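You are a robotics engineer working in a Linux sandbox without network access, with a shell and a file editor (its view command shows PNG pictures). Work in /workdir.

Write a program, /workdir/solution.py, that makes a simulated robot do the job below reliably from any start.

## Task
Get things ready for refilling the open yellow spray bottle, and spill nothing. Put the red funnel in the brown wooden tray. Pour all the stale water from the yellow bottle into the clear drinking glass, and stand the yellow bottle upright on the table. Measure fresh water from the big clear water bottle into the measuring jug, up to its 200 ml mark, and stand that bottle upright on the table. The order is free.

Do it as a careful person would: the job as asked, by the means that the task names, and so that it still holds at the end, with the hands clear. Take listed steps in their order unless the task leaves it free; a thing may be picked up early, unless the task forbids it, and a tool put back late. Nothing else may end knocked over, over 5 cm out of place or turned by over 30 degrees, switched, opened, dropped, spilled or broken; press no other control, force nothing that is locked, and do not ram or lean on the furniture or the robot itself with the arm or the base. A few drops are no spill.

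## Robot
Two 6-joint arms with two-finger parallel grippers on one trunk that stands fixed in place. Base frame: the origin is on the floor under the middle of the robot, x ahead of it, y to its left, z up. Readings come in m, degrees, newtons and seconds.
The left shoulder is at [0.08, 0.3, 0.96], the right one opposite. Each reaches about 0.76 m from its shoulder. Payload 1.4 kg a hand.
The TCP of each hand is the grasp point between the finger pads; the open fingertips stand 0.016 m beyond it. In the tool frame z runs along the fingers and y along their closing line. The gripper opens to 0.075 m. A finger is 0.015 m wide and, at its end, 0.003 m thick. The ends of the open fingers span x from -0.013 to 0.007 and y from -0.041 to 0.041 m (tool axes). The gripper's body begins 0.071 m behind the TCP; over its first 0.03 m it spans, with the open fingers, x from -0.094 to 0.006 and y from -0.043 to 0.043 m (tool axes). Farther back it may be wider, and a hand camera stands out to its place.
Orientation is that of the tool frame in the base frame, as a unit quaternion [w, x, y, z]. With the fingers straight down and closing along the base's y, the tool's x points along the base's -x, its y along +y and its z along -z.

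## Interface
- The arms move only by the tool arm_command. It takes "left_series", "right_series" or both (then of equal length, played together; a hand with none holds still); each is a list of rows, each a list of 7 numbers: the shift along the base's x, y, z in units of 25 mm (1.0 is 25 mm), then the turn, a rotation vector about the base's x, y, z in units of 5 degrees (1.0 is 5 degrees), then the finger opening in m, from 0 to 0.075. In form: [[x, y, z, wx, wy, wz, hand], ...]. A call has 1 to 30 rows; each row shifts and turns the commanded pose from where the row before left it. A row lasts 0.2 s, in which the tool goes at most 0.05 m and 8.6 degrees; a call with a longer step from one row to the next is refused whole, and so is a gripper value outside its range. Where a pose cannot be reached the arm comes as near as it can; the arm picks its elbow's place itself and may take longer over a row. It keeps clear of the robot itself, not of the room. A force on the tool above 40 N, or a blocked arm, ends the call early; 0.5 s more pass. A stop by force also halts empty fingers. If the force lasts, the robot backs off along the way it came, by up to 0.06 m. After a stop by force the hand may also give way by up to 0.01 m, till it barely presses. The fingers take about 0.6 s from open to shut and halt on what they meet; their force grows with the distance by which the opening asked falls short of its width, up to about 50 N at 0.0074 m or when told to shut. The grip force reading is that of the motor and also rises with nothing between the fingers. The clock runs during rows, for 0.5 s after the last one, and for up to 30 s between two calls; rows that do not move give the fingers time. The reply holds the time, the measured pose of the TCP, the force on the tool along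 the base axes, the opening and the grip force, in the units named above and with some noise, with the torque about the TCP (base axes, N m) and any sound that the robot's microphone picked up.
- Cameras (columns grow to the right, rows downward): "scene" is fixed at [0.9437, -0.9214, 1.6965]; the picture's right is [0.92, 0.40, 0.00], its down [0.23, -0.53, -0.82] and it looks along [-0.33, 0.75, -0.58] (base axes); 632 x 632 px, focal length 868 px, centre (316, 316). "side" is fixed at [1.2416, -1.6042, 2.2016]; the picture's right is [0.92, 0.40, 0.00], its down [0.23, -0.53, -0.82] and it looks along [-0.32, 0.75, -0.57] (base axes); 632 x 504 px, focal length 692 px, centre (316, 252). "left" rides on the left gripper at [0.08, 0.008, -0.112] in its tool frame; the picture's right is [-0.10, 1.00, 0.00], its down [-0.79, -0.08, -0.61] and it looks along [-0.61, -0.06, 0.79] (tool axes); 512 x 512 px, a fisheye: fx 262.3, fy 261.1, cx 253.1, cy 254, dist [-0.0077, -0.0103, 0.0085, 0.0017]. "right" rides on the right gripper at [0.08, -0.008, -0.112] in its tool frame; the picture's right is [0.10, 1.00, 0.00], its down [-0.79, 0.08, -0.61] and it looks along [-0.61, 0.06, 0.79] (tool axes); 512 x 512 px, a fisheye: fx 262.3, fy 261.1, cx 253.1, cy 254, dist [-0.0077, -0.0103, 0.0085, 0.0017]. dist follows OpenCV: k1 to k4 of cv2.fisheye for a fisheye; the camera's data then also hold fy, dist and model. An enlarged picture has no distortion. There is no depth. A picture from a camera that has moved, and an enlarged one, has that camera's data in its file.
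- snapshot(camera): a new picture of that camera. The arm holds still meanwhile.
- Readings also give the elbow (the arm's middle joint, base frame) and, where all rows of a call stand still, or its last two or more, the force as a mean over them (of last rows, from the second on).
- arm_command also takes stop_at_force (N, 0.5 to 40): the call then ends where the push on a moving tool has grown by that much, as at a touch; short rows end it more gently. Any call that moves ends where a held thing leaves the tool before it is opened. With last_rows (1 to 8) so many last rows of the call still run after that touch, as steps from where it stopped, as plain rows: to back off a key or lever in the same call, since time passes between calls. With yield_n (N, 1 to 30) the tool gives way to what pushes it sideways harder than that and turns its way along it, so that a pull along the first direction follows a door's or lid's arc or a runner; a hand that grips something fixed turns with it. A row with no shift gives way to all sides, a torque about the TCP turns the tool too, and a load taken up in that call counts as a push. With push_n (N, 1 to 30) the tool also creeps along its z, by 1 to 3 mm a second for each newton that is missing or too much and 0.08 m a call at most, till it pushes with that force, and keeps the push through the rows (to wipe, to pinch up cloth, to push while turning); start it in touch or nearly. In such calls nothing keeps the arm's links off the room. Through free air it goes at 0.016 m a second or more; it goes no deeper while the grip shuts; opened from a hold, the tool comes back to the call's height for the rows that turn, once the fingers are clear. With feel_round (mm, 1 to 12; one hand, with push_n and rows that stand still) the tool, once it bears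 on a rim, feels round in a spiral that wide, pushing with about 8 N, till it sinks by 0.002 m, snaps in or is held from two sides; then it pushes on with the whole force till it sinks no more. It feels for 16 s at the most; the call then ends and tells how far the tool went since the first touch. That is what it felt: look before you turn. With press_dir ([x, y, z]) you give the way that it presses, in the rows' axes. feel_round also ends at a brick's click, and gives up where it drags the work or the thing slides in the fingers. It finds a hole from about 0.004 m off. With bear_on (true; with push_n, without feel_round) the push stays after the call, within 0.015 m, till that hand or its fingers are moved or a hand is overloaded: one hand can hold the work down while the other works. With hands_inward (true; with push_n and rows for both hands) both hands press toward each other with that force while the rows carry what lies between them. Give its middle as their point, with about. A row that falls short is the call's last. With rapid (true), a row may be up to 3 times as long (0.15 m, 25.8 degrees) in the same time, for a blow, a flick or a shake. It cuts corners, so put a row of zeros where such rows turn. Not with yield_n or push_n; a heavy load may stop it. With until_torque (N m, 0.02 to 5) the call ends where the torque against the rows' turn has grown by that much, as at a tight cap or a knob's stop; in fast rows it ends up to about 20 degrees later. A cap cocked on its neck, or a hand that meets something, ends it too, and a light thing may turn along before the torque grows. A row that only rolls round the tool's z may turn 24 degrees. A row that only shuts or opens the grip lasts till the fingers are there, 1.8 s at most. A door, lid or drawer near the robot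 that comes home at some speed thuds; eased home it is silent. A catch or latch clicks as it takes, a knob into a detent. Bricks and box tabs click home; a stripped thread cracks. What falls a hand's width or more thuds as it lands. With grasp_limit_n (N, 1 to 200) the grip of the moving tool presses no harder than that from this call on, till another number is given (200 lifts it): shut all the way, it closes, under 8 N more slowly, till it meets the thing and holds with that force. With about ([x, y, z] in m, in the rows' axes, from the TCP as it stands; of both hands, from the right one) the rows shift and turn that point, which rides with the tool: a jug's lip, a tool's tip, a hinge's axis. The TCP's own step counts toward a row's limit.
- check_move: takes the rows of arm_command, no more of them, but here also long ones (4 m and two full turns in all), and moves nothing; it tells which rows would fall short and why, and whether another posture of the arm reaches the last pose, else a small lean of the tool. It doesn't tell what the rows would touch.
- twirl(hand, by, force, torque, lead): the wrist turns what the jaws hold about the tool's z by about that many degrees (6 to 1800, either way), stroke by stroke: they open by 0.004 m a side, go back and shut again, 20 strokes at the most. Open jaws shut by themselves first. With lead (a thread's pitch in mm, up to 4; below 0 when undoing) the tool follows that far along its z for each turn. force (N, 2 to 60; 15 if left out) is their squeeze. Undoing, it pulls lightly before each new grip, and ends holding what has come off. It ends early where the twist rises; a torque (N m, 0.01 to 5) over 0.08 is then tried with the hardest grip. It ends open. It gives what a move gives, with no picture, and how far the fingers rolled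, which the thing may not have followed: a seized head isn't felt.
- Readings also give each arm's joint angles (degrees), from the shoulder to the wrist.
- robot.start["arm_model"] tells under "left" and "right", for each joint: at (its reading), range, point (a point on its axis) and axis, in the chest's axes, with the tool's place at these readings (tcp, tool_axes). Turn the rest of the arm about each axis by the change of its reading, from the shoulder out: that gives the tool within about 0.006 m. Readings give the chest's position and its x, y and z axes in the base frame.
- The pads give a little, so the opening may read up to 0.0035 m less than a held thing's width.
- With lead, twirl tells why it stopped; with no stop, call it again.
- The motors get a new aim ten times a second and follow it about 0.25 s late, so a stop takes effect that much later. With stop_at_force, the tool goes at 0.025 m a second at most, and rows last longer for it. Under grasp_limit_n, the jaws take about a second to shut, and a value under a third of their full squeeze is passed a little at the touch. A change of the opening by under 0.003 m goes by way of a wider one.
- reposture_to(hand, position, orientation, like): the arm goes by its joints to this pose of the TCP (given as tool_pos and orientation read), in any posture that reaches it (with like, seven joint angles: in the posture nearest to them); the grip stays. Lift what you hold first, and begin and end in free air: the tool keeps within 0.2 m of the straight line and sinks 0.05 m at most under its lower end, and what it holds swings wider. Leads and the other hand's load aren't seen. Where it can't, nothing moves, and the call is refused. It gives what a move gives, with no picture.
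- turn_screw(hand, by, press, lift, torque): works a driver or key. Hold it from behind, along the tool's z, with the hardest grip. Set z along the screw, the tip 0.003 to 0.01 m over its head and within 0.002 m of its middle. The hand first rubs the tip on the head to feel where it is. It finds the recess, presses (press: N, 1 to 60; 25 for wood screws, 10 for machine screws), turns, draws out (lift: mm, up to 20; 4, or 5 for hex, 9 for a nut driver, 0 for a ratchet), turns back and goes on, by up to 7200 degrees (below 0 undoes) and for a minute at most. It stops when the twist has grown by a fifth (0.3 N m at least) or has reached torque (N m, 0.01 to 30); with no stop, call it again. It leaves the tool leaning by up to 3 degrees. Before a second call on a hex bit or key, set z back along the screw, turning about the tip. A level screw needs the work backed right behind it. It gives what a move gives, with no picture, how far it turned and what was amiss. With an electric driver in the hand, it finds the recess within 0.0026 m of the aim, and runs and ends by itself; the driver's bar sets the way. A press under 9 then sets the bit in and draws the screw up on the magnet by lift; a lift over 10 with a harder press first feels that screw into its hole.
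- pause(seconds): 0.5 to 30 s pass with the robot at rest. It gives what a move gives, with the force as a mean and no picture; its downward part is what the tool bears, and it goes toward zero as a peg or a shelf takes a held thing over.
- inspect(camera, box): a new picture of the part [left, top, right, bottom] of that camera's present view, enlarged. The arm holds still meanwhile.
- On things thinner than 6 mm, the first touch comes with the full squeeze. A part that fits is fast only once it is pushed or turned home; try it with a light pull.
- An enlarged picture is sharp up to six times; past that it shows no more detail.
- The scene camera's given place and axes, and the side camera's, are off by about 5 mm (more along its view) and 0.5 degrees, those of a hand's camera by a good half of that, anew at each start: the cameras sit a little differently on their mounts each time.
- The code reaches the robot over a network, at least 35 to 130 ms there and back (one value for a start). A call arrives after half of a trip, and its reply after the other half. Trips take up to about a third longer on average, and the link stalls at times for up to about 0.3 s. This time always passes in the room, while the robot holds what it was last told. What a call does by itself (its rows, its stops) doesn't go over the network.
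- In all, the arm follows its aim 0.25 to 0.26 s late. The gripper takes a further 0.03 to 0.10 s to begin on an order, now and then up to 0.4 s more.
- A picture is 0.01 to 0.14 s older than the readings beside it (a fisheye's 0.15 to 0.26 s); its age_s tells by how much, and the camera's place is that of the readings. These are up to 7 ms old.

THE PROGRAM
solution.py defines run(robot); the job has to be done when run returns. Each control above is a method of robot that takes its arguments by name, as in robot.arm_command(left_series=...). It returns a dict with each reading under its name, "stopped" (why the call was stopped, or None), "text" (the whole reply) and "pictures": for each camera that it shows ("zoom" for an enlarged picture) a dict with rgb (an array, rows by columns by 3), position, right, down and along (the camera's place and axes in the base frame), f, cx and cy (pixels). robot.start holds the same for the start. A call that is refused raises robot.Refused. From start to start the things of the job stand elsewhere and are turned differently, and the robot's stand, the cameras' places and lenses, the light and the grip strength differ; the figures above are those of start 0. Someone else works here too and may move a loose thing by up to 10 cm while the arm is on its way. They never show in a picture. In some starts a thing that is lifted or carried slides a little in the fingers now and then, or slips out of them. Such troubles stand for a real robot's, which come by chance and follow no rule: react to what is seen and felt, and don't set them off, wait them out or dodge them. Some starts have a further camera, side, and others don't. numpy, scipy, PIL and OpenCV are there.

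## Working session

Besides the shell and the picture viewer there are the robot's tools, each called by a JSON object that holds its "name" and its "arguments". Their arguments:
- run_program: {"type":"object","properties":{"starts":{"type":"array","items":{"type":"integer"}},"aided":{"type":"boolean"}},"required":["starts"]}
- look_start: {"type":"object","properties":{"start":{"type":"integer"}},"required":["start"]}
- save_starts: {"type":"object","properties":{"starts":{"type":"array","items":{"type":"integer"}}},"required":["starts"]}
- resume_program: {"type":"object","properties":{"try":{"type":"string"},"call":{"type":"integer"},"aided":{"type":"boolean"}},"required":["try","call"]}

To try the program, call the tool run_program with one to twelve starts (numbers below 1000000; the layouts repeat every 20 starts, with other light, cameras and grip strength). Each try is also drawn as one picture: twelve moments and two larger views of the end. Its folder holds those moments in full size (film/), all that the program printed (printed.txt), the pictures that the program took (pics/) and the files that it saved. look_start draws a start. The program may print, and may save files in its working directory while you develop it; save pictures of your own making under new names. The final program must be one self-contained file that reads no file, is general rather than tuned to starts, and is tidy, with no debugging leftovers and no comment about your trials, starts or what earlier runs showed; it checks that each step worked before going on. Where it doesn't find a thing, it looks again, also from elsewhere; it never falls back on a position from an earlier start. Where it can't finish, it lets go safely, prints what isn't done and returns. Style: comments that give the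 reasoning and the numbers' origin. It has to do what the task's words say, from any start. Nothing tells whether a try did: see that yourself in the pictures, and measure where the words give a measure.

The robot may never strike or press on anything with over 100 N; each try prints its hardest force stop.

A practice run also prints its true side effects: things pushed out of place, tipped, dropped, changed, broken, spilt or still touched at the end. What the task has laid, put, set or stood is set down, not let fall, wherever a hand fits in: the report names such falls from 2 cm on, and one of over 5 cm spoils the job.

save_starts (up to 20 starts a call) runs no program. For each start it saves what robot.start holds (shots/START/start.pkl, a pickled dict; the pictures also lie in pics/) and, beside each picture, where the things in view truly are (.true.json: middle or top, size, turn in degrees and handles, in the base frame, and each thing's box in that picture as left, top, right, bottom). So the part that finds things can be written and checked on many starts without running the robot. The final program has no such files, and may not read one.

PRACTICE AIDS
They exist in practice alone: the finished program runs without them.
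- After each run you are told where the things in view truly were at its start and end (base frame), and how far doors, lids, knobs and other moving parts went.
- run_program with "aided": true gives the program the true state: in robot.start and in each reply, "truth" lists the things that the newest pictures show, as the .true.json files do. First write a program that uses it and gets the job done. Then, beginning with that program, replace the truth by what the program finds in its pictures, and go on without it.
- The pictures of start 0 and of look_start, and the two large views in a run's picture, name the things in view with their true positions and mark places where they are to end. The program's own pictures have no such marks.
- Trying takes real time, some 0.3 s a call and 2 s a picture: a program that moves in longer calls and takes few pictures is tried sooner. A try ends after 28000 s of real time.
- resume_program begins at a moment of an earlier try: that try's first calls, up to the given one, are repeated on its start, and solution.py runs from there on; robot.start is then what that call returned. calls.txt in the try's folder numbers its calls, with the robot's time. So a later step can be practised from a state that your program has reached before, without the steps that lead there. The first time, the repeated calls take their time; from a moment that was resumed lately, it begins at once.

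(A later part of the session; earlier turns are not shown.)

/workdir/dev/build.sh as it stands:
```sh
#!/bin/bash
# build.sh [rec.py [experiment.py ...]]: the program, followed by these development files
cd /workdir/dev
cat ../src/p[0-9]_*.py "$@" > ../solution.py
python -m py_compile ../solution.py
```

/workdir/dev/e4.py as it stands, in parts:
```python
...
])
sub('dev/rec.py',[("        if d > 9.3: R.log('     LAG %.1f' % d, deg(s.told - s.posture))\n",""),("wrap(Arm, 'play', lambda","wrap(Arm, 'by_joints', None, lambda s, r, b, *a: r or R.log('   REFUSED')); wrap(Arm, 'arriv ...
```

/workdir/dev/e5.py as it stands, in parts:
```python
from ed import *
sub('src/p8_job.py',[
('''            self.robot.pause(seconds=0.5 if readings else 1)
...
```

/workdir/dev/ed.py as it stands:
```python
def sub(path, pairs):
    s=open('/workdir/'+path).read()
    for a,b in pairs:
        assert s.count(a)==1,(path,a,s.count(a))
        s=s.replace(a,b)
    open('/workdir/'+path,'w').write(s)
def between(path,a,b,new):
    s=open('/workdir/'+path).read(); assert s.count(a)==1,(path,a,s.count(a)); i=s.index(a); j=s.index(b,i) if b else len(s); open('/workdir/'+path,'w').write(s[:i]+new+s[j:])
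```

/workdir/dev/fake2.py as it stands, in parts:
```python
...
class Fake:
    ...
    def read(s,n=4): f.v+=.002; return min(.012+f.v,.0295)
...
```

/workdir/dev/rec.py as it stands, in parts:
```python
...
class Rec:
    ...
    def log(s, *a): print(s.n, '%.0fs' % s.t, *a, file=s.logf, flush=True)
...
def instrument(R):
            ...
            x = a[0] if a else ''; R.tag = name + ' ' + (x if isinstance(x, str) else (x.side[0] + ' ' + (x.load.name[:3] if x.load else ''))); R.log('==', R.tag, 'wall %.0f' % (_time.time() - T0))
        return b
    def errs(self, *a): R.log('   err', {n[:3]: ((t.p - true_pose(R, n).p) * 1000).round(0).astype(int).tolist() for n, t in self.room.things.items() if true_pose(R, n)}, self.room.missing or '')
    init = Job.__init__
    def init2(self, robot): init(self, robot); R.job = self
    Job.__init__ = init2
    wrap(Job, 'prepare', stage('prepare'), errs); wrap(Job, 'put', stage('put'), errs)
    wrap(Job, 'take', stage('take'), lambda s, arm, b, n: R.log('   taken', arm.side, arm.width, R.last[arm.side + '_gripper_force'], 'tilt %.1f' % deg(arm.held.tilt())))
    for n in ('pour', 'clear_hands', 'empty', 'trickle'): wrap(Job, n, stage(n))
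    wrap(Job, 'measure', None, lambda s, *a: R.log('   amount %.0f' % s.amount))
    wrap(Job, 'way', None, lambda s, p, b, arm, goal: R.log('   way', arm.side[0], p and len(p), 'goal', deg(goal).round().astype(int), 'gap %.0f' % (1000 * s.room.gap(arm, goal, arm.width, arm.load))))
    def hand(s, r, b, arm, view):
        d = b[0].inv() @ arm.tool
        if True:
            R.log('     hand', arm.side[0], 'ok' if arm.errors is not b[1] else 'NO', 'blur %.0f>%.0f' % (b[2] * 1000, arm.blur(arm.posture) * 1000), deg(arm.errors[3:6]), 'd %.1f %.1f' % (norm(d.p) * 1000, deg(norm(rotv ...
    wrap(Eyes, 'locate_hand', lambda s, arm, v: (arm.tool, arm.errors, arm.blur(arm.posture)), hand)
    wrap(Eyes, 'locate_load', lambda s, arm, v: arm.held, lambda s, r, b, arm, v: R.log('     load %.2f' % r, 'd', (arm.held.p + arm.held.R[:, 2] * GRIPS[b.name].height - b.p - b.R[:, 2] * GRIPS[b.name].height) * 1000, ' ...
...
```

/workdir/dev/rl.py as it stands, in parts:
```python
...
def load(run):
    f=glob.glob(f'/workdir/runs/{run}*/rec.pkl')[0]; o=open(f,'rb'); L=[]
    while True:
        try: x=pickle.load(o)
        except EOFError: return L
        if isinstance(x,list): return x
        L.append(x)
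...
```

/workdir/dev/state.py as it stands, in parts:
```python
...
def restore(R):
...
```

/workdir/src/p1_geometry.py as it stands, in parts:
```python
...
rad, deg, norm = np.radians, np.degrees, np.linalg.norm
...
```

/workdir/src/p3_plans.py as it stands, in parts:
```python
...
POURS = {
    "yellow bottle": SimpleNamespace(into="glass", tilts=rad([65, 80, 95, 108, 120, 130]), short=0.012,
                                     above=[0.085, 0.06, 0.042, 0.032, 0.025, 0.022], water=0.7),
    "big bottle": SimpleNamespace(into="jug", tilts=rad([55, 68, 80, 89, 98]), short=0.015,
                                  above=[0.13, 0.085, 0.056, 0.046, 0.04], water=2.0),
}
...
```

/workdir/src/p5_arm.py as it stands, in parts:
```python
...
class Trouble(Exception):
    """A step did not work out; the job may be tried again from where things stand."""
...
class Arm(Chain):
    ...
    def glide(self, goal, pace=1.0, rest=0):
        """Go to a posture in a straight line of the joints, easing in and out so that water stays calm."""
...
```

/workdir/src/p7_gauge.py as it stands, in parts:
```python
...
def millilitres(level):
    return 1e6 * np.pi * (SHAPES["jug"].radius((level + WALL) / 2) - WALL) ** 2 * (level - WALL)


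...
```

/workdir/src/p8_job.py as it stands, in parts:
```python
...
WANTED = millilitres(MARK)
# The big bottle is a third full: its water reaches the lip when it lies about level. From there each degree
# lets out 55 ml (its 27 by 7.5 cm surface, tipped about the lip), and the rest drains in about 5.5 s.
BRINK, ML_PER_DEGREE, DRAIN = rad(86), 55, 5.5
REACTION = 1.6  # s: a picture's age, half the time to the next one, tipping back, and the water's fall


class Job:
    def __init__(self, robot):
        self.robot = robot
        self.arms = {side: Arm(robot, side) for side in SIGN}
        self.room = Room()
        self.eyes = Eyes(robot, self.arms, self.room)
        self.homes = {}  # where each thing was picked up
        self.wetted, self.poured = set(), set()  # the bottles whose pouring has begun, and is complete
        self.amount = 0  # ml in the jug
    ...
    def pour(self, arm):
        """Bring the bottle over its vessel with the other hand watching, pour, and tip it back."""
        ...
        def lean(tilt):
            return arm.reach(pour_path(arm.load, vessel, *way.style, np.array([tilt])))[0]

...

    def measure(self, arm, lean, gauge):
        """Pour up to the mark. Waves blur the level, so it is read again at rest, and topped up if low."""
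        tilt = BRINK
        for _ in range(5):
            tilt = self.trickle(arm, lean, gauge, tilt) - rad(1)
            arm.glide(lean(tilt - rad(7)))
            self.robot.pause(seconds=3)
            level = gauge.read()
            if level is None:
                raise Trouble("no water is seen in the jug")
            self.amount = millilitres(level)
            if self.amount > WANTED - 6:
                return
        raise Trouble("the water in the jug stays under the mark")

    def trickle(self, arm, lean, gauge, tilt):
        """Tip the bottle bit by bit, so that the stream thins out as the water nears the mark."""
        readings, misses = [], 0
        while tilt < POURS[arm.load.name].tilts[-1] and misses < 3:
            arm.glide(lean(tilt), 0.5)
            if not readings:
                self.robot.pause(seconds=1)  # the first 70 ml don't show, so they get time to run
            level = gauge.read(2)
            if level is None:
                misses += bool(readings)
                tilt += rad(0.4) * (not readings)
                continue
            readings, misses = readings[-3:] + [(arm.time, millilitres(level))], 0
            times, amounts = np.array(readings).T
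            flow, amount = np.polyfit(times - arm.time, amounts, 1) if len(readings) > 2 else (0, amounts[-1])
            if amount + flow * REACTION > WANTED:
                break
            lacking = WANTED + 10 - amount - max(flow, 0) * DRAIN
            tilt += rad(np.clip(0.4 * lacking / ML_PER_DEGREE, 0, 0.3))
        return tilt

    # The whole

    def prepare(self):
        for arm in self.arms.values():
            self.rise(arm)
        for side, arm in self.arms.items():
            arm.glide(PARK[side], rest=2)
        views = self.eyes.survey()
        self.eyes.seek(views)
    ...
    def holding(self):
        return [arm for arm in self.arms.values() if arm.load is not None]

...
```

{"name": "run_program", "arguments": {"starts": [7,17,4,10,11,12], "aided": true}}

```text
start 7: the program ran to its end; ended at 402 s after 479 calls; force stops 0; side effects: none; picture: runs/016_start7/film.png
truly, at the start (base frame, m): funnel middle [0.281, 0.034, 0.782], turned 80.0 degrees; tray top [0.73, 0.04, 0.759], turned -90.0 degrees; yellow spray bottle middle [0.494, 0.303, 0.827], turned 17.0 degrees; tumbler middle [0.307, 0.217, 0.796], turned -13.0 degrees; pine table top [0.578, 0.25, 0.75], turned -90.0 degrees; big water bottle middle [0.451, -0.2, 0.908], turned -60.0 degrees; measuring jug middle [0.527, 0.033, 0.822], turned -93.0 degrees; sponge middle [0.56, 0.45, 0.766]; paper towel middle [0.629, -0.349, 0.757], its own corners [[0.542, -0.284, 0.754], [0.541, -0.286, 0.755], [0.735, -0.329, 0.757], [0.735, -0.328, 0.756]], 54% lying open; paper towel middle [0.628, -0.347, 0.755], its own corners [[0.541, -0.283, 0.752], [0.541, -0.283, 0.753], [0.734, -0.326, 0.755], [0.734, -0.326, 0.755]], 54% lying open; paper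 towel middle [0.636, -0.333, 0.751], its own corners [[0.576, -0.271, 0.75], [0.576, -0.271, 0.751], [0.72, -0.311, 0.751], [0.72, -0.311, 0.75]], 54% lying open; paper towel middle [0.637, -0.335, 0.752], its own corners [[0.575, -0.273, 0.752], [0.575, -0.274, 0.752], [0.722, -0.313, 0.752], [0.722, -0.313, 0.751]], 55% lying open; paper towel middle [0.642, -0.346, 0.754], its own corners [[0.568, -0.28, 0.754], [0.568, -0.28, 0.755], [0.74, -0.327, 0.754], [0.74, -0.327, 0.753]], 54% lying open; paper towel middle [0.644, -0.344, 0.753], its own corners [[0.572, -0.275, 0.753], [0.572, -0.275, 0.753], [0.742, -0.33, 0.751], [0.742, -0.329, 0.75]], 54% lying open; teaspoon middle [0.555, 0.59, 0.757], turned -82.0 degrees; hand mirror middle [0.69, 0.53, 0.756], turned -86.0 degrees
truly, at the end (base frame, m): funnel middle [0.712, 0.1, 0.791], turned -175.0 degrees; tray top [0.73, 0.04, 0.759], turned -90.0 degrees; yellow spray bottle middle [0.499, 0.304, 0.827], turned 17.0 degrees; tumbler middle [0.307, 0.217, 0.796], turned -13.0 degrees; pine table top [0.578, 0.25, 0.75], turned -90.0 degrees; big water bottle middle [0.454, -0.204, 0.908], turned -60.0 degrees; measuring jug middle [0.527, 0.033, 0.822], turned -93.0 degrees
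truly, parts that move: blue sprayer trigger turns from 0 (shut) to 24 (open) degrees: -0 at the start, -0 to -0 on the way, -0 at the end; blue sprayer nozzle turns from 0 (shut) to 180 (open) degrees: 180 at the start, 180 to 180 on the way, 180 at the end; yellow sprayer nozzle turns from 0 (shut) to 180 (open) degrees: 180 at the start, 180 to 180 on the way, 180 at the end; yellow sprayer trigger turns from 0 (shut) to 24 (open) degrees: -0 at the start, -0 to -0 on the way, -0 at the end
Done: putting the funnel in the tray.
Done: emptying the yellow bottle into the glass and standing it up.
Done: measuring 200 ml into the jug and standing the big bottle up.
The jug holds about 205 ml.

start 17: the program ran to its end; ended at 399 s after 485 calls; force stops 0; side effects: none; picture: runs/016_start17/film.png
truly, at the start (base frame, m): funnel middle [0.432, 0.031, 0.782], turned -46.0 degrees; tray top [0.735, 0.368, 0.759], turned -45.0 degrees; yellow spray bottle middle [0.395, 0.442, 0.827], turned -151.0 degrees; tumbler middle [0.341, 0.163, 0.796], turned -161.0 degrees; pine table top [0.479, 0.409, 0.75], turned -45.0 degrees; big water bottle middle [0.742, 0.018, 0.908], turned -161.0 degrees; measuring jug middle [0.576, 0.213, 0.822], turned -148.0 degrees; sponge middle [0.325, 0.537, 0.766]; wooden tray middle [0.735, 0.368, 0.781], turned -45.0 degrees; teaspoon middle [0.223, 0.633, 0.757], turned -37.0 degrees; hand mirror middle [0.361, 0.686, 0.756], turned -41.0 degrees
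truly, at the end (base frame, m): funnel middle [0.691, 0.4, 0.791], turned -15.0 degrees; tray top [0.735, 0.368, 0.759], turned -45.0 degrees; yellow spray bottle middle [0.403, 0.445, 0.827], turned -151.0 degrees; tumbler middle [0.341, 0.163, 0.796], turned -161.0 degrees; pine table top [0.479, 0.409, 0.75], turned -45.0 degrees; big water bottle middle [0.737, 0.017, 0.908], turned 178.0 degrees; measuring jug middle [0.576, 0.213, 0.822], turned -147.0 degrees; sponge middle [0.325, 0.537, 0.766]
truly, parts that move: blue sprayer nozzle turns from 0 (shut) to 180 (open) degrees: 180 at the start, 180 to 180 on the way, 180 at the end; blue sprayer trigger turns from 0 (shut) to 24 (open) degrees: -0 at the start, -0 to -0 on the way, -0 at the end; yellow sprayer trigger turns from 0 (shut) to 24 (open) degrees: -0 at the start, -0 to -0 on the way, -0 at the end; yellow sprayer nozzle turns from 0 (shut) to 180 (open) degrees: 180 at the start, 180 to 180 on the way, 180 at the end
Done: putting the funnel in the tray.
Done: emptying the yellow bottle into the glass and standing it up.
Done: measuring 200 ml into the jug and standing the big bottle up.
The jug holds about 226 ml.

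start 4: the program ran to its end; ended at 386 s after 496 calls; force stops 0; side effects: none; picture: runs/016_start4/film.png
truly, at the start (base frame, m): funnel middle [0.276, 0.087, 0.782], turned -116.0 degrees; tray top [0.73, 0.04, 0.759], turned -90.0 degrees; yellow spray bottle middle [0.626, 0.316, 0.827], turned -107.0 degrees; tumbler middle [0.393, 0.239, 0.796], turned -68.0 degrees; pine table top [0.578, 0.25, 0.75], turned -90.0 degrees; big water bottle middle [0.473, -0.169, 0.908], turned -2.0 degrees; measuring jug middle [0.519, 0.026, 0.822], turned -101.0 degrees; sponge middle [0.56, 0.45, 0.766]; paper towel middle [0.629, -0.349, 0.757], its own corners [[0.542, -0.284, 0.754], [0.541, -0.286, 0.755], [0.735, -0.329, 0.757], [0.735, -0.328, 0.756]], 54% lying open; paper towel middle [0.628, -0.347, 0.755], its own corners [[0.541, -0.283, 0.752], [0.541, -0.283, 0.753], [0.734, -0.326, 0.755], [0.734, -0.326, 0.755]], 54% lying open; paper towel middle [0.636, -0.333, 0.751], its own corners [[0.576, -0.271, 0.75], [0.576, -0.271, 0.751], [0.72, -0.311, 0.751], [0.72, -0.311, 0.75]], 54% lying open; paper towel middle [0.637, -0.335, 0.752], its own corners [[0.575, -0.273, 0.752], [0.575, -0.274, 0.752], [0.722, -0.313, 0.752], [0.722, -0.313, 0.751]], 55% lying open; paper towel middle [0.642, -0.346, 0.754], its own corners [[0.568, -0.28, 0.754], [0.568, -0.28, 0.755], [0.74, -0.327, 0.754], [0.74, -0.327, 0.753]], 54% lying open; paper towel middle [0.644, -0.344, 0.753], its own corners [[0.572, -0.275, 0.753], [0.572, -0.275, 0.753], [0.742, -0.33, 0.751], [0.742, -0.329, 0.75]], 54% lying open; teaspoon middle [0.555, 0.59, 0.757], turned -82.0 degrees; hand mirror middle [0.69, 0.53, 0.756], turned -86.0 degrees
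truly, at the end (base frame, m): funnel middle [0.718, 0.095, 0.791], turned -64.0 degrees; tray top [0.73, 0.04, 0.759], turned -90.0 degrees; yellow spray bottle middle [0.633, 0.316, 0.827], turned -107.0 degrees; tumbler middle [0.33, 0.241, 0.796], turned -66.0 degrees; pine table top [0.578, 0.25, 0.75], turned -90.0 degrees; big water bottle middle [0.475, -0.175, 0.908], turned -2.0 degrees; measuring jug middle [0.519, 0.026, 0.822], turned -101.0 degrees
truly, parts that move: blue sprayer nozzle turns from 0 (shut) to 180 (open) degrees: 180 at the start, 180 to 180 on the way, 180 at the end; blue sprayer trigger turns from 0 (shut) to 24 (open) degrees: -0 at the start, -0 to -0 on the way, -0 at the end; yellow sprayer nozzle turns from 0 (shut) to 180 (open) degrees: 180 at the start, 180 to 180 on the way, 180 at the end; yellow sprayer trigger turns from 0 (shut) to 24 (open) degrees: -0 at the start, -0 to -0 on the way, -0 at the end; kitchen scale tare button slides from 0 (shut) to 2 (open) mm: -0 at the start, -0 to -0 on the way, -0 at the end
Planning anew: the glass did not stay in place.
Done: putting the funnel in the tray.
Done: emptying the yellow bottle into the glass and standing it up.
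Done: measuring 200 ml into the jug and standing the big bottle up.
The jug holds about 197 ml.

start 10: the program ran to its end; ended at 390 s after 409 calls; force stops 0; side effects: none; picture: runs/016_start10/film.png
truly, at the start (base frame, m): funnel middle [0.291, -0.058, 0.782], turned 43.0 degrees; tray top [0.73, 0.09, 0.759], turned -90.0 degrees; yellow spray bottle middle [0.499, 0.215, 0.827], turned -15.0 degrees; tumbler middle [0.284, 0.194, 0.796], turned 141.0 degrees; pine table top [0.578, 0.3, 0.75], turned -90.0 degrees; big water bottle middle [0.519, -0.109, 0.908], turned -20.0 degrees; measuring jug middle [0.49, 0.066, 0.822], turned -15.0 degrees; paper towel middle [0.629, -0.299, 0.757], its own corners [[0.542, -0.234, 0.754], [0.541, -0.236, 0.755], [0.735, -0.279, 0.757], [0.735, -0.278, 0.756]], 54% lying open; paper towel middle [0.628, -0.297, 0.755], its own corners [[0.541, -0.233, 0.752], [0.541, -0.233, 0.753], [0.734, -0.276, 0.755], [0.734, -0.276, 0.755]], 54% lying open; paper towel middle [0.637, -0.285, 0.752], its own corners [[0.575, -0.223, 0.752], [0.575, -0.224, 0.752], [0.722, -0.263, 0.752], [0.722, -0.263, 0.751]], 55% lying open; paper towel middle [0.642, -0.296, 0.754], its own corners [[0.568, -0.23, 0.754], [0.568, -0.23, 0.755], [0.74, -0.277, 0.754], [0.74, -0.277, 0.753]], 54% lying open; paper towel middle [0.644, -0.294, 0.753], its own corners [[0.572, -0.225, 0.753], [0.572, -0.225, 0.753], [0.742, -0.28, 0.751], [0.742, -0.279, 0.75]], 54% lying open; sponge middle [0.56, 0.5, 0.766]; teaspoon middle [0.555, 0.64, 0.757], turned -82.0 degrees; hand mirror middle [0.69, 0.58, 0.756], turned -86.0 degrees; wooden tray middle [0.73, 0.09, 0.781], turned -90.0 degrees
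truly, at the end (base frame, m): funnel middle [0.688, 0.156, 0.791], turned 112.0 degrees; tray top [0.73, 0.09, 0.759], turned -90.0 degrees; yellow spray bottle middle [0.504, 0.213, 0.827], turned -15.0 degrees; tumbler middle [0.284, 0.194, 0.796], turned 141.0 degrees; pine table top [0.578, 0.3, 0.75], turned -90.0 degrees; big water bottle middle [0.524, -0.11, 0.908], turned -25.0 degrees; measuring jug middle [0.49, 0.066, 0.822], turned -15.0 degrees
truly, parts that move: blue sprayer trigger turns from 0 (shut) to 24 (open) degrees: -0 at the start, -0 to -0 on the way, -0 at the end; blue sprayer nozzle turns from 0 (shut) to 180 (open) degrees: 180 at the start, 180 to 180 on the way, 180 at the end; yellow sprayer nozzle turns from 0 (shut) to 180 (open) degrees: 180 at the start, 180 to 180 on the way, 180 at the end; yellow sprayer trigger turns from 0 (shut) to 24 (open) degrees: -0 at the start, -0 to -0 on the way, -0 at the end
Done: putting the funnel in the tray.
Done: emptying the yellow bottle into the glass and standing it up.
Done: measuring 200 ml into the jug and standing the big bottle up.
The jug holds about 201 ml.

start 11: the program ran to its end; ended at 412 s after 474 calls; force stops 0; side effects: none; picture: runs/016_start11/film.png
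truly, at the start (base frame, m): funnel middle [0.347, -0.131, 0.782], turned 2.0 degrees; tray top [0.73, 0.04, 0.759], turned -90.0 degrees; yellow spray bottle middle [0.438, 0.33, 0.827], turned -149.0 degrees; tumbler middle [0.379, 0.177, 0.796], turned 48.0 degrees; pine table top [0.578, 0.25, 0.75], turned -90.0 degrees; big water bottle middle [0.405, -0.242, 0.908], turned -81.0 degrees; measuring jug middle [0.53, 0.015, 0.822], turned -90.0 degrees; paper towel middle [0.629, -0.349, 0.757], its own corners [[0.542, -0.284, 0.754], [0.541, -0.286, 0.755], [0.735, -0.329, 0.757], [0.735, -0.328, 0.756]], 54% lying open; paper towel middle [0.628, -0.347, 0.755], its own corners [[0.541, -0.283, 0.752], [0.541, -0.283, 0.753], [0.734, -0.326, 0.755], [0.734, -0.326, 0.755]], 54% lying open; paper towel middle [0.636, -0.333, 0.751], its own corners [[0.576, -0.271, 0.75], [0.576, -0.271, 0.751], [0.72, -0.311, 0.751], [0.72, -0.311, 0.75]], 54% lying open; paper towel middle [0.637, -0.335, 0.752], its own corners [[0.575, -0.273, 0.752], [0.575, -0.274, 0.752], [0.722, -0.313, 0.752], [0.722, -0.313, 0.751]], 55% lying open; paper towel middle [0.642, -0.346, 0.754], its own corners [[0.568, -0.28, 0.754], [0.568, -0.28, 0.755], [0.74, -0.327, 0.754], [0.74, -0.327, 0.753]], 54% lying open; paper towel middle [0.644, -0.344, 0.753], its own corners [[0.572, -0.275, 0.753], [0.572, -0.275, 0.753], [0.742, -0.33, 0.751], [0.742, -0.329, 0.75]], 54% lying open; sponge middle [0.56, 0.45, 0.766]; bottle cap middle [0.8, -0.2, 0.759], turned -90.0 degrees; teaspoon middle [0.555, 0.59, 0.757], turned -82.0 degrees
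truly, at the end (base frame, m): funnel middle [0.723, 0.1, 0.791], turned 42.0 degrees; tray top [0.73, 0.04, 0.759], turned -90.0 degrees; yellow spray bottle middle [0.439, 0.329, 0.827], turned -149.0 degrees; tumbler middle [0.379, 0.177, 0.796], turned 48.0 degrees; pine table top [0.578, 0.25, 0.75], turned -90.0 degrees; big water bottle middle [0.4, -0.248, 0.908], turned -81.0 degrees; measuring jug middle [0.53, 0.015, 0.822], turned -90.0 degrees
truly, parts that move: blue sprayer nozzle turns from 0 (shut) to 180 (open) degrees: 180 at the start, 180 to 180 on the way, 180 at the end; blue sprayer trigger turns from 0 (shut) to 24 (open) degrees: -0 at the start, -0 to -0 on the way, -0 at the end; yellow sprayer nozzle turns from 0 (shut) to 180 (open) degrees: 180 at the start, 180 to 180 on the way, 180 at the end; yellow sprayer trigger turns from 0 (shut) to 24 (open) degrees: -0 at the start, -0 to -0 on the way, -0 at the end
Done: putting the funnel in the tray.
Done: emptying the yellow bottle into the glass and standing it up.
Done: measuring 200 ml into the jug and standing the big bottle up.
The jug holds about 202 ml.

start 12: the program ran to its end; ended at 418 s after 458 calls; force stops 0; side effects: none; picture: runs/016_start12/film.png
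truly, at the start (base frame, m): funnel middle [0.321, -0.093, 0.782], turned 2.0 degrees; tray top [0.68, 0.04, 0.759], turned -90.0 degrees; yellow spray bottle middle [0.599, 0.266, 0.827], turned 106.0 degrees; tumbler middle [0.226, 0.169, 0.796], turned 52.0 degrees; pine table top [0.528, 0.25, 0.75], turned -90.0 degrees; big water bottle middle [0.421, -0.266, 0.908], turned 17.0 degrees; measuring jug middle [0.415, 0.126, 0.822], turned -20.0 degrees; sponge middle [0.51, 0.45, 0.766]; paper towel middle [0.579, -0.349, 0.757], its own corners [[0.492, -0.284, 0.754], [0.491, -0.286, 0.755], [0.685, -0.329, 0.757], [0.685, -0.328, 0.756]], 54% lying open; paper towel middle [0.578, -0.347, 0.755], its own corners [[0.491, -0.283, 0.752], [0.491, -0.283, 0.753], [0.684, -0.326, 0.755], [0.684, -0.326, 0.755]], 54% lying open; paper towel middle [0.587, -0.335, 0.752], its own corners [[0.525, -0.273, 0.752], [0.525, -0.274, 0.752], [0.672, -0.313, 0.752], [0.672, -0.313, 0.751]], 55% lying open; paper towel middle [0.586, -0.333, 0.751], its own corners [[0.526, -0.271, 0.75], [0.526, -0.271, 0.751], [0.67, -0.311, 0.751], [0.67, -0.311, 0.75]], 54% lying open; paper towel middle [0.592, -0.346, 0.754], its own corners [[0.518, -0.28, 0.754], [0.518, -0.28, 0.755], [0.69, -0.327, 0.754], [0.69, -0.327, 0.753]], 54% lying open; paper towel middle [0.594, -0.344, 0.753], its own corners [[0.522, -0.275, 0.753], [0.522, -0.275, 0.753], [0.692, -0.33, 0.751], [0.692, -0.329, 0.75]], 54% lying open; teaspoon middle [0.505, 0.59, 0.757], turned -82.0 degrees; hand mirror middle [0.64, 0.53, 0.756], turned -86.0 degrees
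truly, at the end (base frame, m): funnel middle [0.671, -0.022, 0.791], turned -59.0 degrees; tray top [0.68, 0.04, 0.759], turned -90.0 degrees; yellow spray bottle middle [0.607, 0.265, 0.827], turned 106.0 degrees; tumbler middle [0.226, 0.169, 0.796], turned 52.0 degrees; pine table top [0.528, 0.25, 0.75], turned -90.0 degrees; big water bottle middle [0.423, -0.27, 0.908], turned 21.0 degrees; measuring jug middle [0.415, 0.126, 0.822], turned -20.0 degrees
truly, parts that move: blue sprayer trigger turns from 0 (shut) to 24 (open) degrees: -0 at the start, -0 to -0 on the way, -0 at the end; blue sprayer nozzle turns from 0 (shut) to 180 (open) degrees: 180 at the start, 180 to 180 on the way, 180 at the end; yellow sprayer trigger turns from 0 (shut) to 24 (open) degrees: -0 at the start, -0 to -0 on the way, -0 at the end; yellow sprayer nozzle turns from 0 (shut) to 180 (open) degrees: 180 at the start, 180 to 180 on the way, 180 at the end
Done: putting the funnel in the tray.
Done: emptying the yellow bottle into the glass and standing it up.
Done: measuring 200 ml into the jug and standing the big bottle up.
The jug holds about 214 ml.
```

```bash
cd /workdir; for s in 17 12 7 4 10 11; do echo "--- $s"; grep -E "STOPPED|SOUND|!!|WIDTH|REFUSED" runs/016_start$s/log.txt | cut -c1-150 | head -5; awk '/== trickle/{f=1} /amount/{print; f=0} f' runs/016_start$s/log.txt | grep -E "level|trickle|amount" | sed -E 's/ +level//; s/^[0-9]+ //; s/[0-9.]+ mm //; s/tilt //' | tr '\n' ';' | cut -c1-1100; echo; done
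```

```text
--- 17
288s == trickle l big wall 666;291s None 86.3;294s None 86.9;296s None 87.3;299s None 87.4;302s None 87.9;305s None 88.7;307s None 88.7;310s None 89.3;313s None 89.3;315s None 90.2;318s None 90.5;321s None 91.1;323s 73 ml 91.9;324s 84 ml 91.9;326s 88 ml 92.7;327s 109 ml 93.6;328s 132 ml 94.3;329s 156 ml 94.4;330s 173 ml 94.5;335s 191 ml 88.9;335s == trickle l big wall 1320;338s 236 ml 94.8;343s 226 ml 88.6;343s    amount 226;

--- 12
125 129s      WIDTH 0.0602 0.0588
141 145s      WIDTH 0.0588 0.0577
312s == trickle l big wall 681;315s None 86.1;318s None 86.5;320s None 86.9;323s None 87.3;325s None 87.8;328s None 87.9;330s None 88.9;333s None 89.5;336s None 89.4;338s None 90.1;341s None 90.6;343s None 90.6;346s None 91.6;349s 79 ml 92.6;350s 89 ml 93.0;350s 103 ml 94.2;352s 127 ml 96.2;352s 166 ml 97.2;357s 214 ml 91.7;357s    amount 214;

--- 7
288s == trickle l big wall 674;290s None 85.5;293s None 86.1;296s None 86.7;298s None 86.7;301s None 87.5;303s None 87.5;306s None 88.3;308s None 88.7;311s None 88.7;314s None 89.1;316s None 89.8;319s None 90.4;321s None 90.4;324s None 91.3;326s 94 ml 92.0;327s 105 ml 92.7;328s 129 ml 92.7;329s 130 ml 92.7;330s 138 ml 93.8;331s 168 ml 93.9;332s 173 ml 94.0;337s 191 ml 87.8;337s == trickle l big wall 1386;340s 225 ml 93.4;345s 205 ml 86.6;345s    amount 205;

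--- 4
32 33s !! review the glass did not stay in place 
276s == trickle l big wall 673;278s None 86.1;280s None 86.3;283s None 86.8;286s None 87.3;288s None 87.9;291s None 87.9;293s None 88.5;296s None 89.3;298s None 89.4;301s None 89.7;303s None 90.1;306s None 90.7;308s None 91.0;311s 71 ml 91.9;312s 83 ml 92.0;313s 91 ml 92.8;314s 105 ml 92.8;315s 116 ml 93.5;316s 137 ml 94.0;316s 154 ml 94.0;317s 166 ml 94.0;318s 179 ml 94.1;323s 189 ml 87.4;323s == trickle l big wall 1389;326s 213 ml 93.4;331s 197 ml 86.8;331s    amount 197;

--- 10
290s == trickle r big wall 642;293s None 86.0;295s None 86.9;298s None 87.2;301s None 87.7;303s None 88.3;306s None 88.3;308s None 89.0;311s None 89.0;314s None 89.9;316s None 90.5;319s 94 ml 90.5;320s 103 ml 91.2;321s 113 ml 91.2;322s 126 ml 91.6;323s 143 ml 92.3;324s 155 ml 92.3;325s 164 ml 92.3;326s 170 ml 92.3;327s 176 ml 92.4;328s 183 ml 92.4;329s 197 ml 92.4;334s 201 ml 85.3;334s    amount 201;

--- 11
302s == trickle l big wall 704;305s None 85.9;308s None 86.3;311s None 87.0;314s None 87.4;316s None 87.8;319s None 88.5;322s None 89.0;325s None 89.1;328s None 90.0;330s None 90.0;333s 70 ml 90.9;334s 72 ml 90.9;336s 88 ml 91.7;337s 102 ml 91.7;338s 114 ml 92.2;339s 130 ml 92.8;340s 151 ml 92.8;342s 164 ml 92.8;343s 174 ml 92.9;344s 180 ml 93.0;345s 191 ml 93.0;350s 202 ml 86.3;350s    amount 202;
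```

```bash
cd /workdir/dev; cat mkstate.py; cat x5.py | head -30; grep -E "== " ../runs/016_start17/log.txt | cut -c1-60; grep -E "== " ../runs/016_start12/log.txt | cut -c1-60; grep -n -B3 -A3 "gauge" ../runs/016_start12/log.txt | cut -c1-170 | tail -8
```

```text
# mkstate.py RUN CALL: writes state.py with the job's state at that call
import sys; from rl import *
L=load(sys.argv[1]); k=int(sys.argv[2])
def lit(x):
    if isinstance(x,np.ndarray): return x.tolist()
    if isinstance(x,dict): return {a:lit(b) for a,b in x.items() if a not in('rgb','truth','text')}
    if isinstance(x,(list,tuple)): return [lit(a) for a in x]
    if isinstance(x,np.generic): return x.item()
    return x
st=L[min(k+1,len(L)-1)]['state']
open('state.py','w').write('STATE=%r\nSTART0=%r\n'%(lit(st),lit(load(sys.argv[3] if len(sys.argv)>3 else sys.argv[1])[0]['reply']))+'''
def restore(R):
    now=R.start; R.start=dict(START0); j=R.job=Job(R); A=np.array
    for h,a in j.arms.items():
        s=STATE['arms'][h]; a.note(now); a.doubt=A(s['doubt']); a.errors,a.trim,a.told=A(s['errors']),A(s['trim']),A(s['told']); a.mount=Pose(*s['mount'])
        if s['load']: a.load=Thing(*s['load']); a.opening=0; a.weight=s.get('weight',GRIPS[a.load.name].weight)
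    j.room.things={n:Thing(n,*v) for n,v in STATE['things'].items()}
    j.eyes.fixed={n:Pose(*v) for n,v in STATE['fixed'].items()}
    tray=j.room.things['tray']; back=tray.R[:,1]*np.sign(tray.R[0,1]); j.room.wall=back,back@tray.p+.19
    j.homes={n:Pose(*v) for n,v in STATE['homes'].items()}; j.wetted,j.poured,j.room.missing=(set(STATE[k]) for k in ('wetted','poured','missing'))
    return j
''')
print(k,L[k]['name'],L[k]['reply']['time'],list(L[k]['reply'].keys()))
def exp(R):
    j=restore(R); a=j.arms['left']; c=Chain('left'); F=open('exp.txt','w')
    def rep(goal,tag=None):
        p=c.forward(goal); x,y,z,w=Rotation.from_matrix(p.R).as_quat(); t=a.time
        try:
            r=R.reposture_to(hand='left',position=p.p.tolist(),orientation=[w,x,y,z],like=R.last['left_joint angles']); a.note(r); a.told=goal
            if tag or r['stopped']: print('rep',tag,'dt %.1f'%(a.time-t),'lag',deg(goal-a.posture),r['stopped'],file=F,flush=True)
        except R.Refused as e: print('refused',tag,e,file=F,flush=True)
    def lagof(goal): d=c.forward(a.posture).step_to(c.forward(goal)); return '%.0f/%.1f'%(norm(d[:3])*1000,deg(norm(d[3:])))
    def mv(goal,n,rest,relief=0,**kw):
        e=(1-np.cos(np.linspace(0,np.pi,n+1)[1:]))/2; Q=a.told+(goal-a.told)*np.append(e,np.ones(rest))[:,None]
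        if relief: Q=np.vstack([Q,Q[-1]+RELIEF*relief])
        P=c.forward(np.vstack([a.told,Q])); rows=np.c_[np.diff(P.p,axis=0)/.025,deg(rotvec(P.R[1:]@inverse(P.R[:-1])))/5,np.zeros(len(Q))]
        t=a.time
        try: r=R.arm_command(left_series=rows.tolist(),**kw)
        except R.Refused as e: print('refused',kw,e,file=F); return 'R'
        a.note(r); a.told=Q[-1]; dt=a.time-t-.2*len(Q)
        if r['stopped']: rep(Q[-1]); return 'X(%s)'%lagof(Q[-1])+('' if 'blocked' in r['stopped'] else r['stopped'][:40])
        return lagof(Q[-1])+(' +%.1fs'%dt if dt>.9 else '')
    far=rad([-26.2,50,55,-30,-18.3,2.4]); near=rad([-40,15,105,-45,-5,2])
    rep(far,'far')
    for name,b in (('far',far),('near',near)):
        rep(b,name)
        for dn,d in (('still',[0,0,0]),('up',[-2,-1,1]),('down',[2,1,-1]),('pitchup',[0,0,-3]),('pitchdown',[0,0,3]),('bigup',[-5,-3,3])):
            d=rad([0,*d,0,0]); o=[]
            for n,rest,rel in ((3,0,0),(3,5,0),(10,1,0),(3,1,1),(10,1,1),(3,1,2)):
                rep(b-d); o.append(mv(b,n,rest,rel))
            print(name,dn,o,file=F,flush=True)
    d=rad([0,-2,-1,-1,0,0])
    for kw in ({},{'yield_n':30},{'stop_at_force':40},{'rapid':True},{'until_torque':5},{'about':[-.2,.1,0]},{}):
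0 0s == prepare  wall 0
18 12s == take funnel wall 53
50 52s == put l fun wall 113
91 89s == take yellow bottle wall 199
128 122s == pour l yel wall 262
163 151s == empty l yel wall 329
184 184s == put l yel wall 439
221 220s == take big bottle wall 505
276 260s == pour l big wall 583
327 288s == trickle l big wall 666
402 335s == trickle l big wall 1320
420 350s == put l big wall 1462
469 385s == clear_hands  wall 1551
0 0s == prepare  wall 0
18 12s == take funnel wall 48
50 54s == put r fun wall 118
86 90s == take yellow bottle wall 193
132 131s == pour l yel wall 270
168 165s == empty l yel wall 342
187 198s == put l yel wall 442
229 240s == take big bottle wall 520
281 282s == pour l big wall 599
327 312s == trickle l big wall 681
388 364s == put l big wall 1290
444 404s == clear_hands  wall 1422
--
97-321 310s      hand r ok blur 1>1 [ 6.6 -0.7  3.7] d 1.0 0.3 j0.80/0.3 t0.63/0.9 f0.39/1.0 y0.38/0.4
98-321 310s      search yel 4 old 0.55/1.0 new 0.57 [1. 1. 0.]
99-323 310s      load 0.69 d [-0.2 -0.4  0. ] tilt 82.8 > 83.3 w 0.0638
100:327 312s    gauge ['right']
101-327 312s == trickle l big wall 681
102-330 315s      level None tilt 86.1
103-333 318s      level None tilt 86.5
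```

```bash
cd /workdir/dev; cat > e6.py <<'EOF'
from ed import *
between('src/p8_job.py','    def measure(self','    # The whole','''    def measure(self, arm, lean, gauge):
        """Pour most of the water in a stream and the rest in dashes. Waves blur the level, so it is read at rest."""
        tilt, aim = self.stream(arm, lean, gauge) - rad(1.5), None
        for _ in range(25):
            arm.glide(lean(tilt - rad(6)))
            self.robot.pause(seconds=3)
            level = gauge.read()
            if level is None:
                raise Trouble("no water is seen in the jug")
            gained, self.amount = millilitres(level) - self.amount, millilitres(level)
            if self.amount > WANTED - 4:
                return
            aim, first = min(WANTED - self.amount, DASH), aim is None
            if not first:
                tilt += rad(np.clip((aim - gained) / DASH_PER_DEGREE + gained / ML_PER_DEGREE, -1, 0.8))
            arm.glide(lean(min(tilt, POURS[arm.load.name].tilts[-1])))
        raise Trouble("the water in the jug stays under the mark")

    def stream(self, arm, lean, gauge):
        """Tip the bottle bit by bit till a thin stream runs, and keep it up till near the mark; returns the tilt."""
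        tilt, readings, misses = BRINK, [], 0
        while tilt < POURS[arm.load.name].tilts[-1] and misses < 3:
            arm.glide(lean(tilt), 0.5)
            if not readings:
                self.robot.pause(seconds=1)  # the first 70 ml don't show, so they get time to run
            level = gauge.read(2)
            if level is None:
                misses += bool(readings)
                tilt += rad(0.4) * (not readings)
                continue
            readings, misses = readings[-3:] + [(arm.time, millilitres(level))], 0
            times, amounts = np.array(readings).T
            flow, amount = np.polyfit(times - arm.time, amounts, 1) if len(readings) > 2 else (0, amounts[-1])
            if amount + flow * REACTION > WANTED - 2 * DASH:
                break
            tilt += rad(0.3) * (flow < FLOW)
        return tilt

''')
between('src/p8_job.py','# The big bottle is a third full','class Job','''# The big bottle is a third full: its water reaches the lip when it lies about level. From there each degree
# lets out 55 ml more (its 27 by 7.5 cm surface, tipped about the lip), over some seconds.
BRINK, ML_PER_DEGREE = rad(86), 55
FLOW = 10  # ml a second; the jug's level then rises by little more than a millimetre between two pictures
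REACTION = 1.6  # s: a picture's age, half the time to the next one, tipping back, and the water's fall
DASH, DASH_PER_DEGREE = 15, 12  # ml: the most that a dash is to bring, and how much more a degree makes it


''')
sub('dev/rec.py',[("'empty', 'trickle')","'empty', 'stream')")])
EOF
python e6.py; cat > x6.py <<'EOF'

def exp(R):
    j=restore(R); a=j.holding()[0]; m=Job.measure
    def measure(s,arm,lean,gauge):
        m(s,arm,lean,gauge)
        for k in range(3):
            R.pause(seconds=2); gauge.read()
    Job.measure=measure
    j.pour(a)
EOF
python mkstate.py 016_start17 276 | cut -c1-80; ./build.sh rec.py state.py x6.py
```

```text
Traceback (most recent call last):
  File "/workdir/dev/mkstate.py", line 23, in <module>
    print(k,L[k]['name'],L[k]['reply']['time'],list(L[k]['reply'].keys()))
                         ~~~~~~~~~~~~~^^^^^^^^
KeyError: 'time'
```

{"name": "resume_program", "arguments": {"try": "016_start17", "call": 276, "aided": true}}

```text
start 17: the program ran to its end; ended at 358 s after 151 calls; force stops 0; side effects: water bottle tipped; water bottle is still touched; picture: runs/017_start17/film.png
truly, at the start (base frame, m): funnel middle [0.432, 0.031, 0.782], turned -46.0 degrees; tray top [0.735, 0.368, 0.759], turned -45.0 degrees; yellow spray bottle middle [0.395, 0.442, 0.827], turned -151.0 degrees; tumbler middle [0.341, 0.163, 0.796], turned -161.0 degrees; pine table top [0.479, 0.409, 0.75], turned -45.0 degrees; big water bottle middle [0.742, 0.018, 0.908], turned -161.0 degrees; measuring jug middle [0.576, 0.213, 0.822], turned -148.0 degrees; sponge middle [0.325, 0.537, 0.766]; wooden tray middle [0.735, 0.368, 0.781], turned -45.0 degrees; teaspoon middle [0.223, 0.633, 0.757], turned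 -37.0 degrees; hand mirror middle [0.361, 0.686, 0.756], turned -41.0 degrees
truly, at the end (base frame, m): funnel middle [0.691, 0.4, 0.791], turned -15.0 degrees; tray top [0.735, 0.368, 0.759], turned -45.0 degrees; yellow spray bottle middle [0.403, 0.445, 0.827], turned -151.0 degrees; tumbler middle [0.341, 0.163, 0.796], turned -161.0 degrees; pine table top [0.479, 0.409, 0.75], turned -45.0 degrees; big water bottle middle [0.626, 0.074, 0.941], turned -138.0 degrees; measuring jug middle [0.576, 0.213, 0.822], turned -148.0 degrees; wooden tray middle [0.735, 0.368, 0.781], turned -45.0 degrees; paper towel middle [0.933, 0.037, 0.751], its own corners [[0.846, 0.038, 0.75], [0.846, 0.038, 0.751], [0.977, 0.112, 0.751], [0.977, 0.112, 0.75]], 54% lying open; paper towel middle [0.935, 0.037, 0.752], its own corners [[0.848, 0.037, 0.752], [0.848, 0.036, 0.752], [0.979, 0.113, 0.752], [0.979, 0.113, 0.751]], 55% lying open; paper towel middle [0.937, 0.022, 0.755], its own corners [[0.83, 0.006, 0.752], [0.83, 0.005, 0.753], [0.997, 0.112, 0.755], [0.997, 0.112, 0.755]], 54% lying open; paper towel middle [0.939, 0.021, 0.757], its own corners [[0.832, 0.005, 0.754], [0.832, 0.004, 0.755], [0.999, 0.11, 0.757], [0.999, 0.111, 0.756]], 54% lying open; paper towel middle [0.946, 0.035, 0.753], its own corners [[0.847, 0.033, 0.753], [0.847, 0.033, 0.753], [1.005, 0.115, 0.751], [1.005, 0.115, 0.75]], 54% lying open; paper towel middle [0.946, 0.033, 0.754], its own corners [[0.847, 0.027, 0.754], [0.847, 0.027, 0.755], [1.002, 0.115, 0.754], [1.002, 0.115, 0.753]], 54% lying open; bottle cap middle [0.955, 0.247, 0.759], turned -45.0 degrees
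truly, parts that move: blue sprayer nozzle turns from 0 (shut) to 180 (open) degrees: 180 at the start, 180 to 180 on the way, 180 at the end; blue sprayer trigger turns from 0 (shut) to 24 (open) degrees: -0 at the start, -0 to -0 on the way, -0 at the end; yellow sprayer nozzle turns from 0 (shut) to 180 (open) degrees: 180 at the start, 180 to 180 on the way, 180 at the end; yellow sprayer trigger turns from 0 (shut) to 24 (open) degrees: -0 at the start, -0 to -0 on the way, -0 at the end
```

```bash
cd /workdir; cat > dev/lv.sh <<'EOF'
#!/bin/bash
# lv.sh RUN: the levels read while measuring
cd /workdir/runs; for r in "$@"; do echo "--- $r"; grep -E "STOPPED|SOUND|!!|REFUSED" $r/log.txt | cut -c1-170 | head -6; awk '/== stream/{f=1} /== put/{f=0} f' $r/log.txt | grep -E "level|amount" | grep -v None | sed -E 's/ +level//; s/^[0-9]+ //; s/[0-9.]+ mm //; s/ ml tilt /@/' | tr '\n' ';' | cut -c1-900; echo; done
EOF
chmod +x dev/lv.sh; dev/lv.sh $(ls runs | tail -1)
```

```text
--- 017_start17
326s 95@92.7;328s 107@92.8;329s 117@93.6;330s 138@95.0;331s 170@95.0;336s 190@90.0;341s 201@90.3;341s    amount 201;344s 200@90.3;347s 200@90.3;350s 200@90.3;
```

```bash
cd /workdir/dev; export OMP_NUM_THREADS=1; sed -i "s/L\[k\]\['reply'\]\['time'\],list(L\[k\]\['reply'\].keys())/L[k]['reply'].get('time')/" mkstate.py; cat > lg2.py <<'EOF'
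import sys; from rl import *
np.set_printoptions(precision=1,suppress=True,linewidth=200)
L=load(sys.argv[1]); side=sys.argv[2]; n=0
rows=[]
for i,c in enumerate(L[:-1]):
    if c['name']=='reposture_to' and c['tag'].startswith(('stream','trickle')):
        s=L[i+1]['state']['arms'][side]; rows.append('%d %.1f told %s lag %s'%(i,c['reply']['time'],deg(s['told'])[1:],deg(s['read']-s['told'])[1:]))
print('\n'.join(rows[int(sys.argv[3]):int(sys.argv[4])]))
EOF
python lg2.py 017_start17 left 8 24; python lg2.py 016_start12 left 11 19; python - <<'EOF'
from rl import *
L=load('017_start17'); print([c['reply']['text'] for c in L if c['name']=='reposture_to'][-8][:500])
EOF
```

```text
85 311.5 told [ 36.1 106.3 -56.2 -38.3 -97.2] lag [ 1.7  1.1  6.6 -0.3  2.8]
89 314.2 told [ 36.1 106.4 -56.3 -38.2 -97.5] lag [ 1.7  1.   6.7 -0.4  2.7]
93 316.9 told [ 36.  106.4 -56.3 -38.1 -97.8] lag [ 1.7  1.   6.7 -0.5  2.6]
97 319.5 told [ 36.  106.5 -56.3 -38.1 -98.2] lag [1.7 1.  6.7 0.2 2.4]
101 322.2 told [ 35.9 106.5 -56.4 -38.  -98.6] lag [1.9 1.1 5.8 0.1 2.6]
105 324.9 told [ 35.9 106.5 -56.4 -37.9 -98.9] lag [1.8 1.1 5.9 0.  2. ]
109 327.6 told [ 35.8 106.6 -56.4 -37.9 -99.2] lag [ 1.9  1.   5.9 -0.   2.2]
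112 328.6 told [ 35.8 106.6 -56.5 -37.8 -99.5] lag [ 1.9  1.   6.  -0.1  1.7]
115 329.7 told [ 35.7 106.6 -56.5 -37.8 -99.7] lag [ 2.   1.   4.7 -0.1  1.4]
118 330.9 told [  35.7  106.7  -56.5  -37.7 -100. ] lag [ 2.   0.9  4.7 -0.2  1.7]
121 332.0 told [ 36.4 105.9 -55.7 -39.  -93.4] lag [1.3 1.2 3.6 0.1 0.6]
126 336.9 told [ 35.9 106.5 -56.4 -38.  -98.6] lag [ 1.8  0.6  4.1 -0.1  1.6]
127 337.7 told [ 36.4 105.9 -55.7 -39.  -93.4] lag [1.3 1.2 3.5 0.4 0.4]
144 351.7 told [ 37.  106.  -54.  -39.3 -90.7] lag [0.7 1.  2.9 0.1 1.3]
145 352.5 told [ 37.6 106.2 -52.2 -39.7 -87.9] lag [ 0.5  0.8  3.4 -0.   1.6]
146 353.3 told [ 37.1 105.8 -51.  -40.3 -84.2] lag [ 0.9  1.2  3.3 -0.   1.7]
361 341.8 told [ 30.8 125.3 -72.4 -71.2 -98.4] lag [2.1 1.1 5.9 0.1 2.6]
364 344.4 told [ 30.7 125.3 -72.4 -71.2 -98.8] lag [2.2 1.1 5.8 0.1 2.1]
367 347.0 told [ 30.6 125.4 -72.3 -71.1 -99.2] lag [2.  1.  5.8 0.  1.7]
370 349.6 told [ 30.5 125.4 -72.3 -71.1 -99.5] lag [2.  0.9 5.7 0.  1.9]
372 350.5 told [ 30.5 125.4 -72.2 -71.1 -99.8] lag [1.7 0.9 5.6 0.  1.3]
374 351.5 told [  30.4  125.4  -72.2  -71.1 -100.1] lag [1.8 1.  3.  0.1 1.9]
376 352.5 told [  30.4  125.4  -72.2  -71.1 -100.4] lag [1.6 0.9 3.5 0.1 1. ]
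378 353.5 told [ 31.5 125.1 -73.2 -71.2 -92.7] lag [0.6 1.  2.5 0.1 0.8]
time: 351.7
left_tool_pos: [0.624, 0.0773, 0.9882]
left_orientation: [-0.543, 0.547, -0.475, 0.425]
left_ft_force: [-2.0, 0.9, -2.2]
left_wrist_torque: [0.05, -0.09, -0.05]
left_gripper_width: 0.0655
left_gripper_force: 32.1
left_joint angles: [28.3, 37.7, 0.0, 107.0, -51.1, 129.2, 89.4]
left_elbow: [0.2202, 0.214, 1.169]
right_tool_pos: [0.2737, -0.3606, 1.1664]
right_orientation: [0.397, -0.274, 0.859, -0.171]
right_ft_force: [-1.0, -0.8, -0.4]
right_wrist_torque: [-0.01, -0.05, 0.07]
right_gr
```

```bash
cd /workdir/dev; python - <<'EOF'
from ed import *
sub('src/p8_job.py',[("if amount + flow * REACTION > WANTED - 2 * DASH:\n","if amount + flow * REACTION > WANTED - 3 * DASH:  # the soft wrist may add a gush at any time\n")])
EOF
./build.sh rec.py; tail -qn1 ../runs/016*/log.txt
```

```text
409 390s end wall 1508 cpu 31
474 411s end wall 1603 cpu 35
458 417s end wall 1444 cpu 36
485 399s end wall 1573 cpu 36
496 386s end wall 1587 cpu 40
479 402s end wall 1587 cpu 34
```

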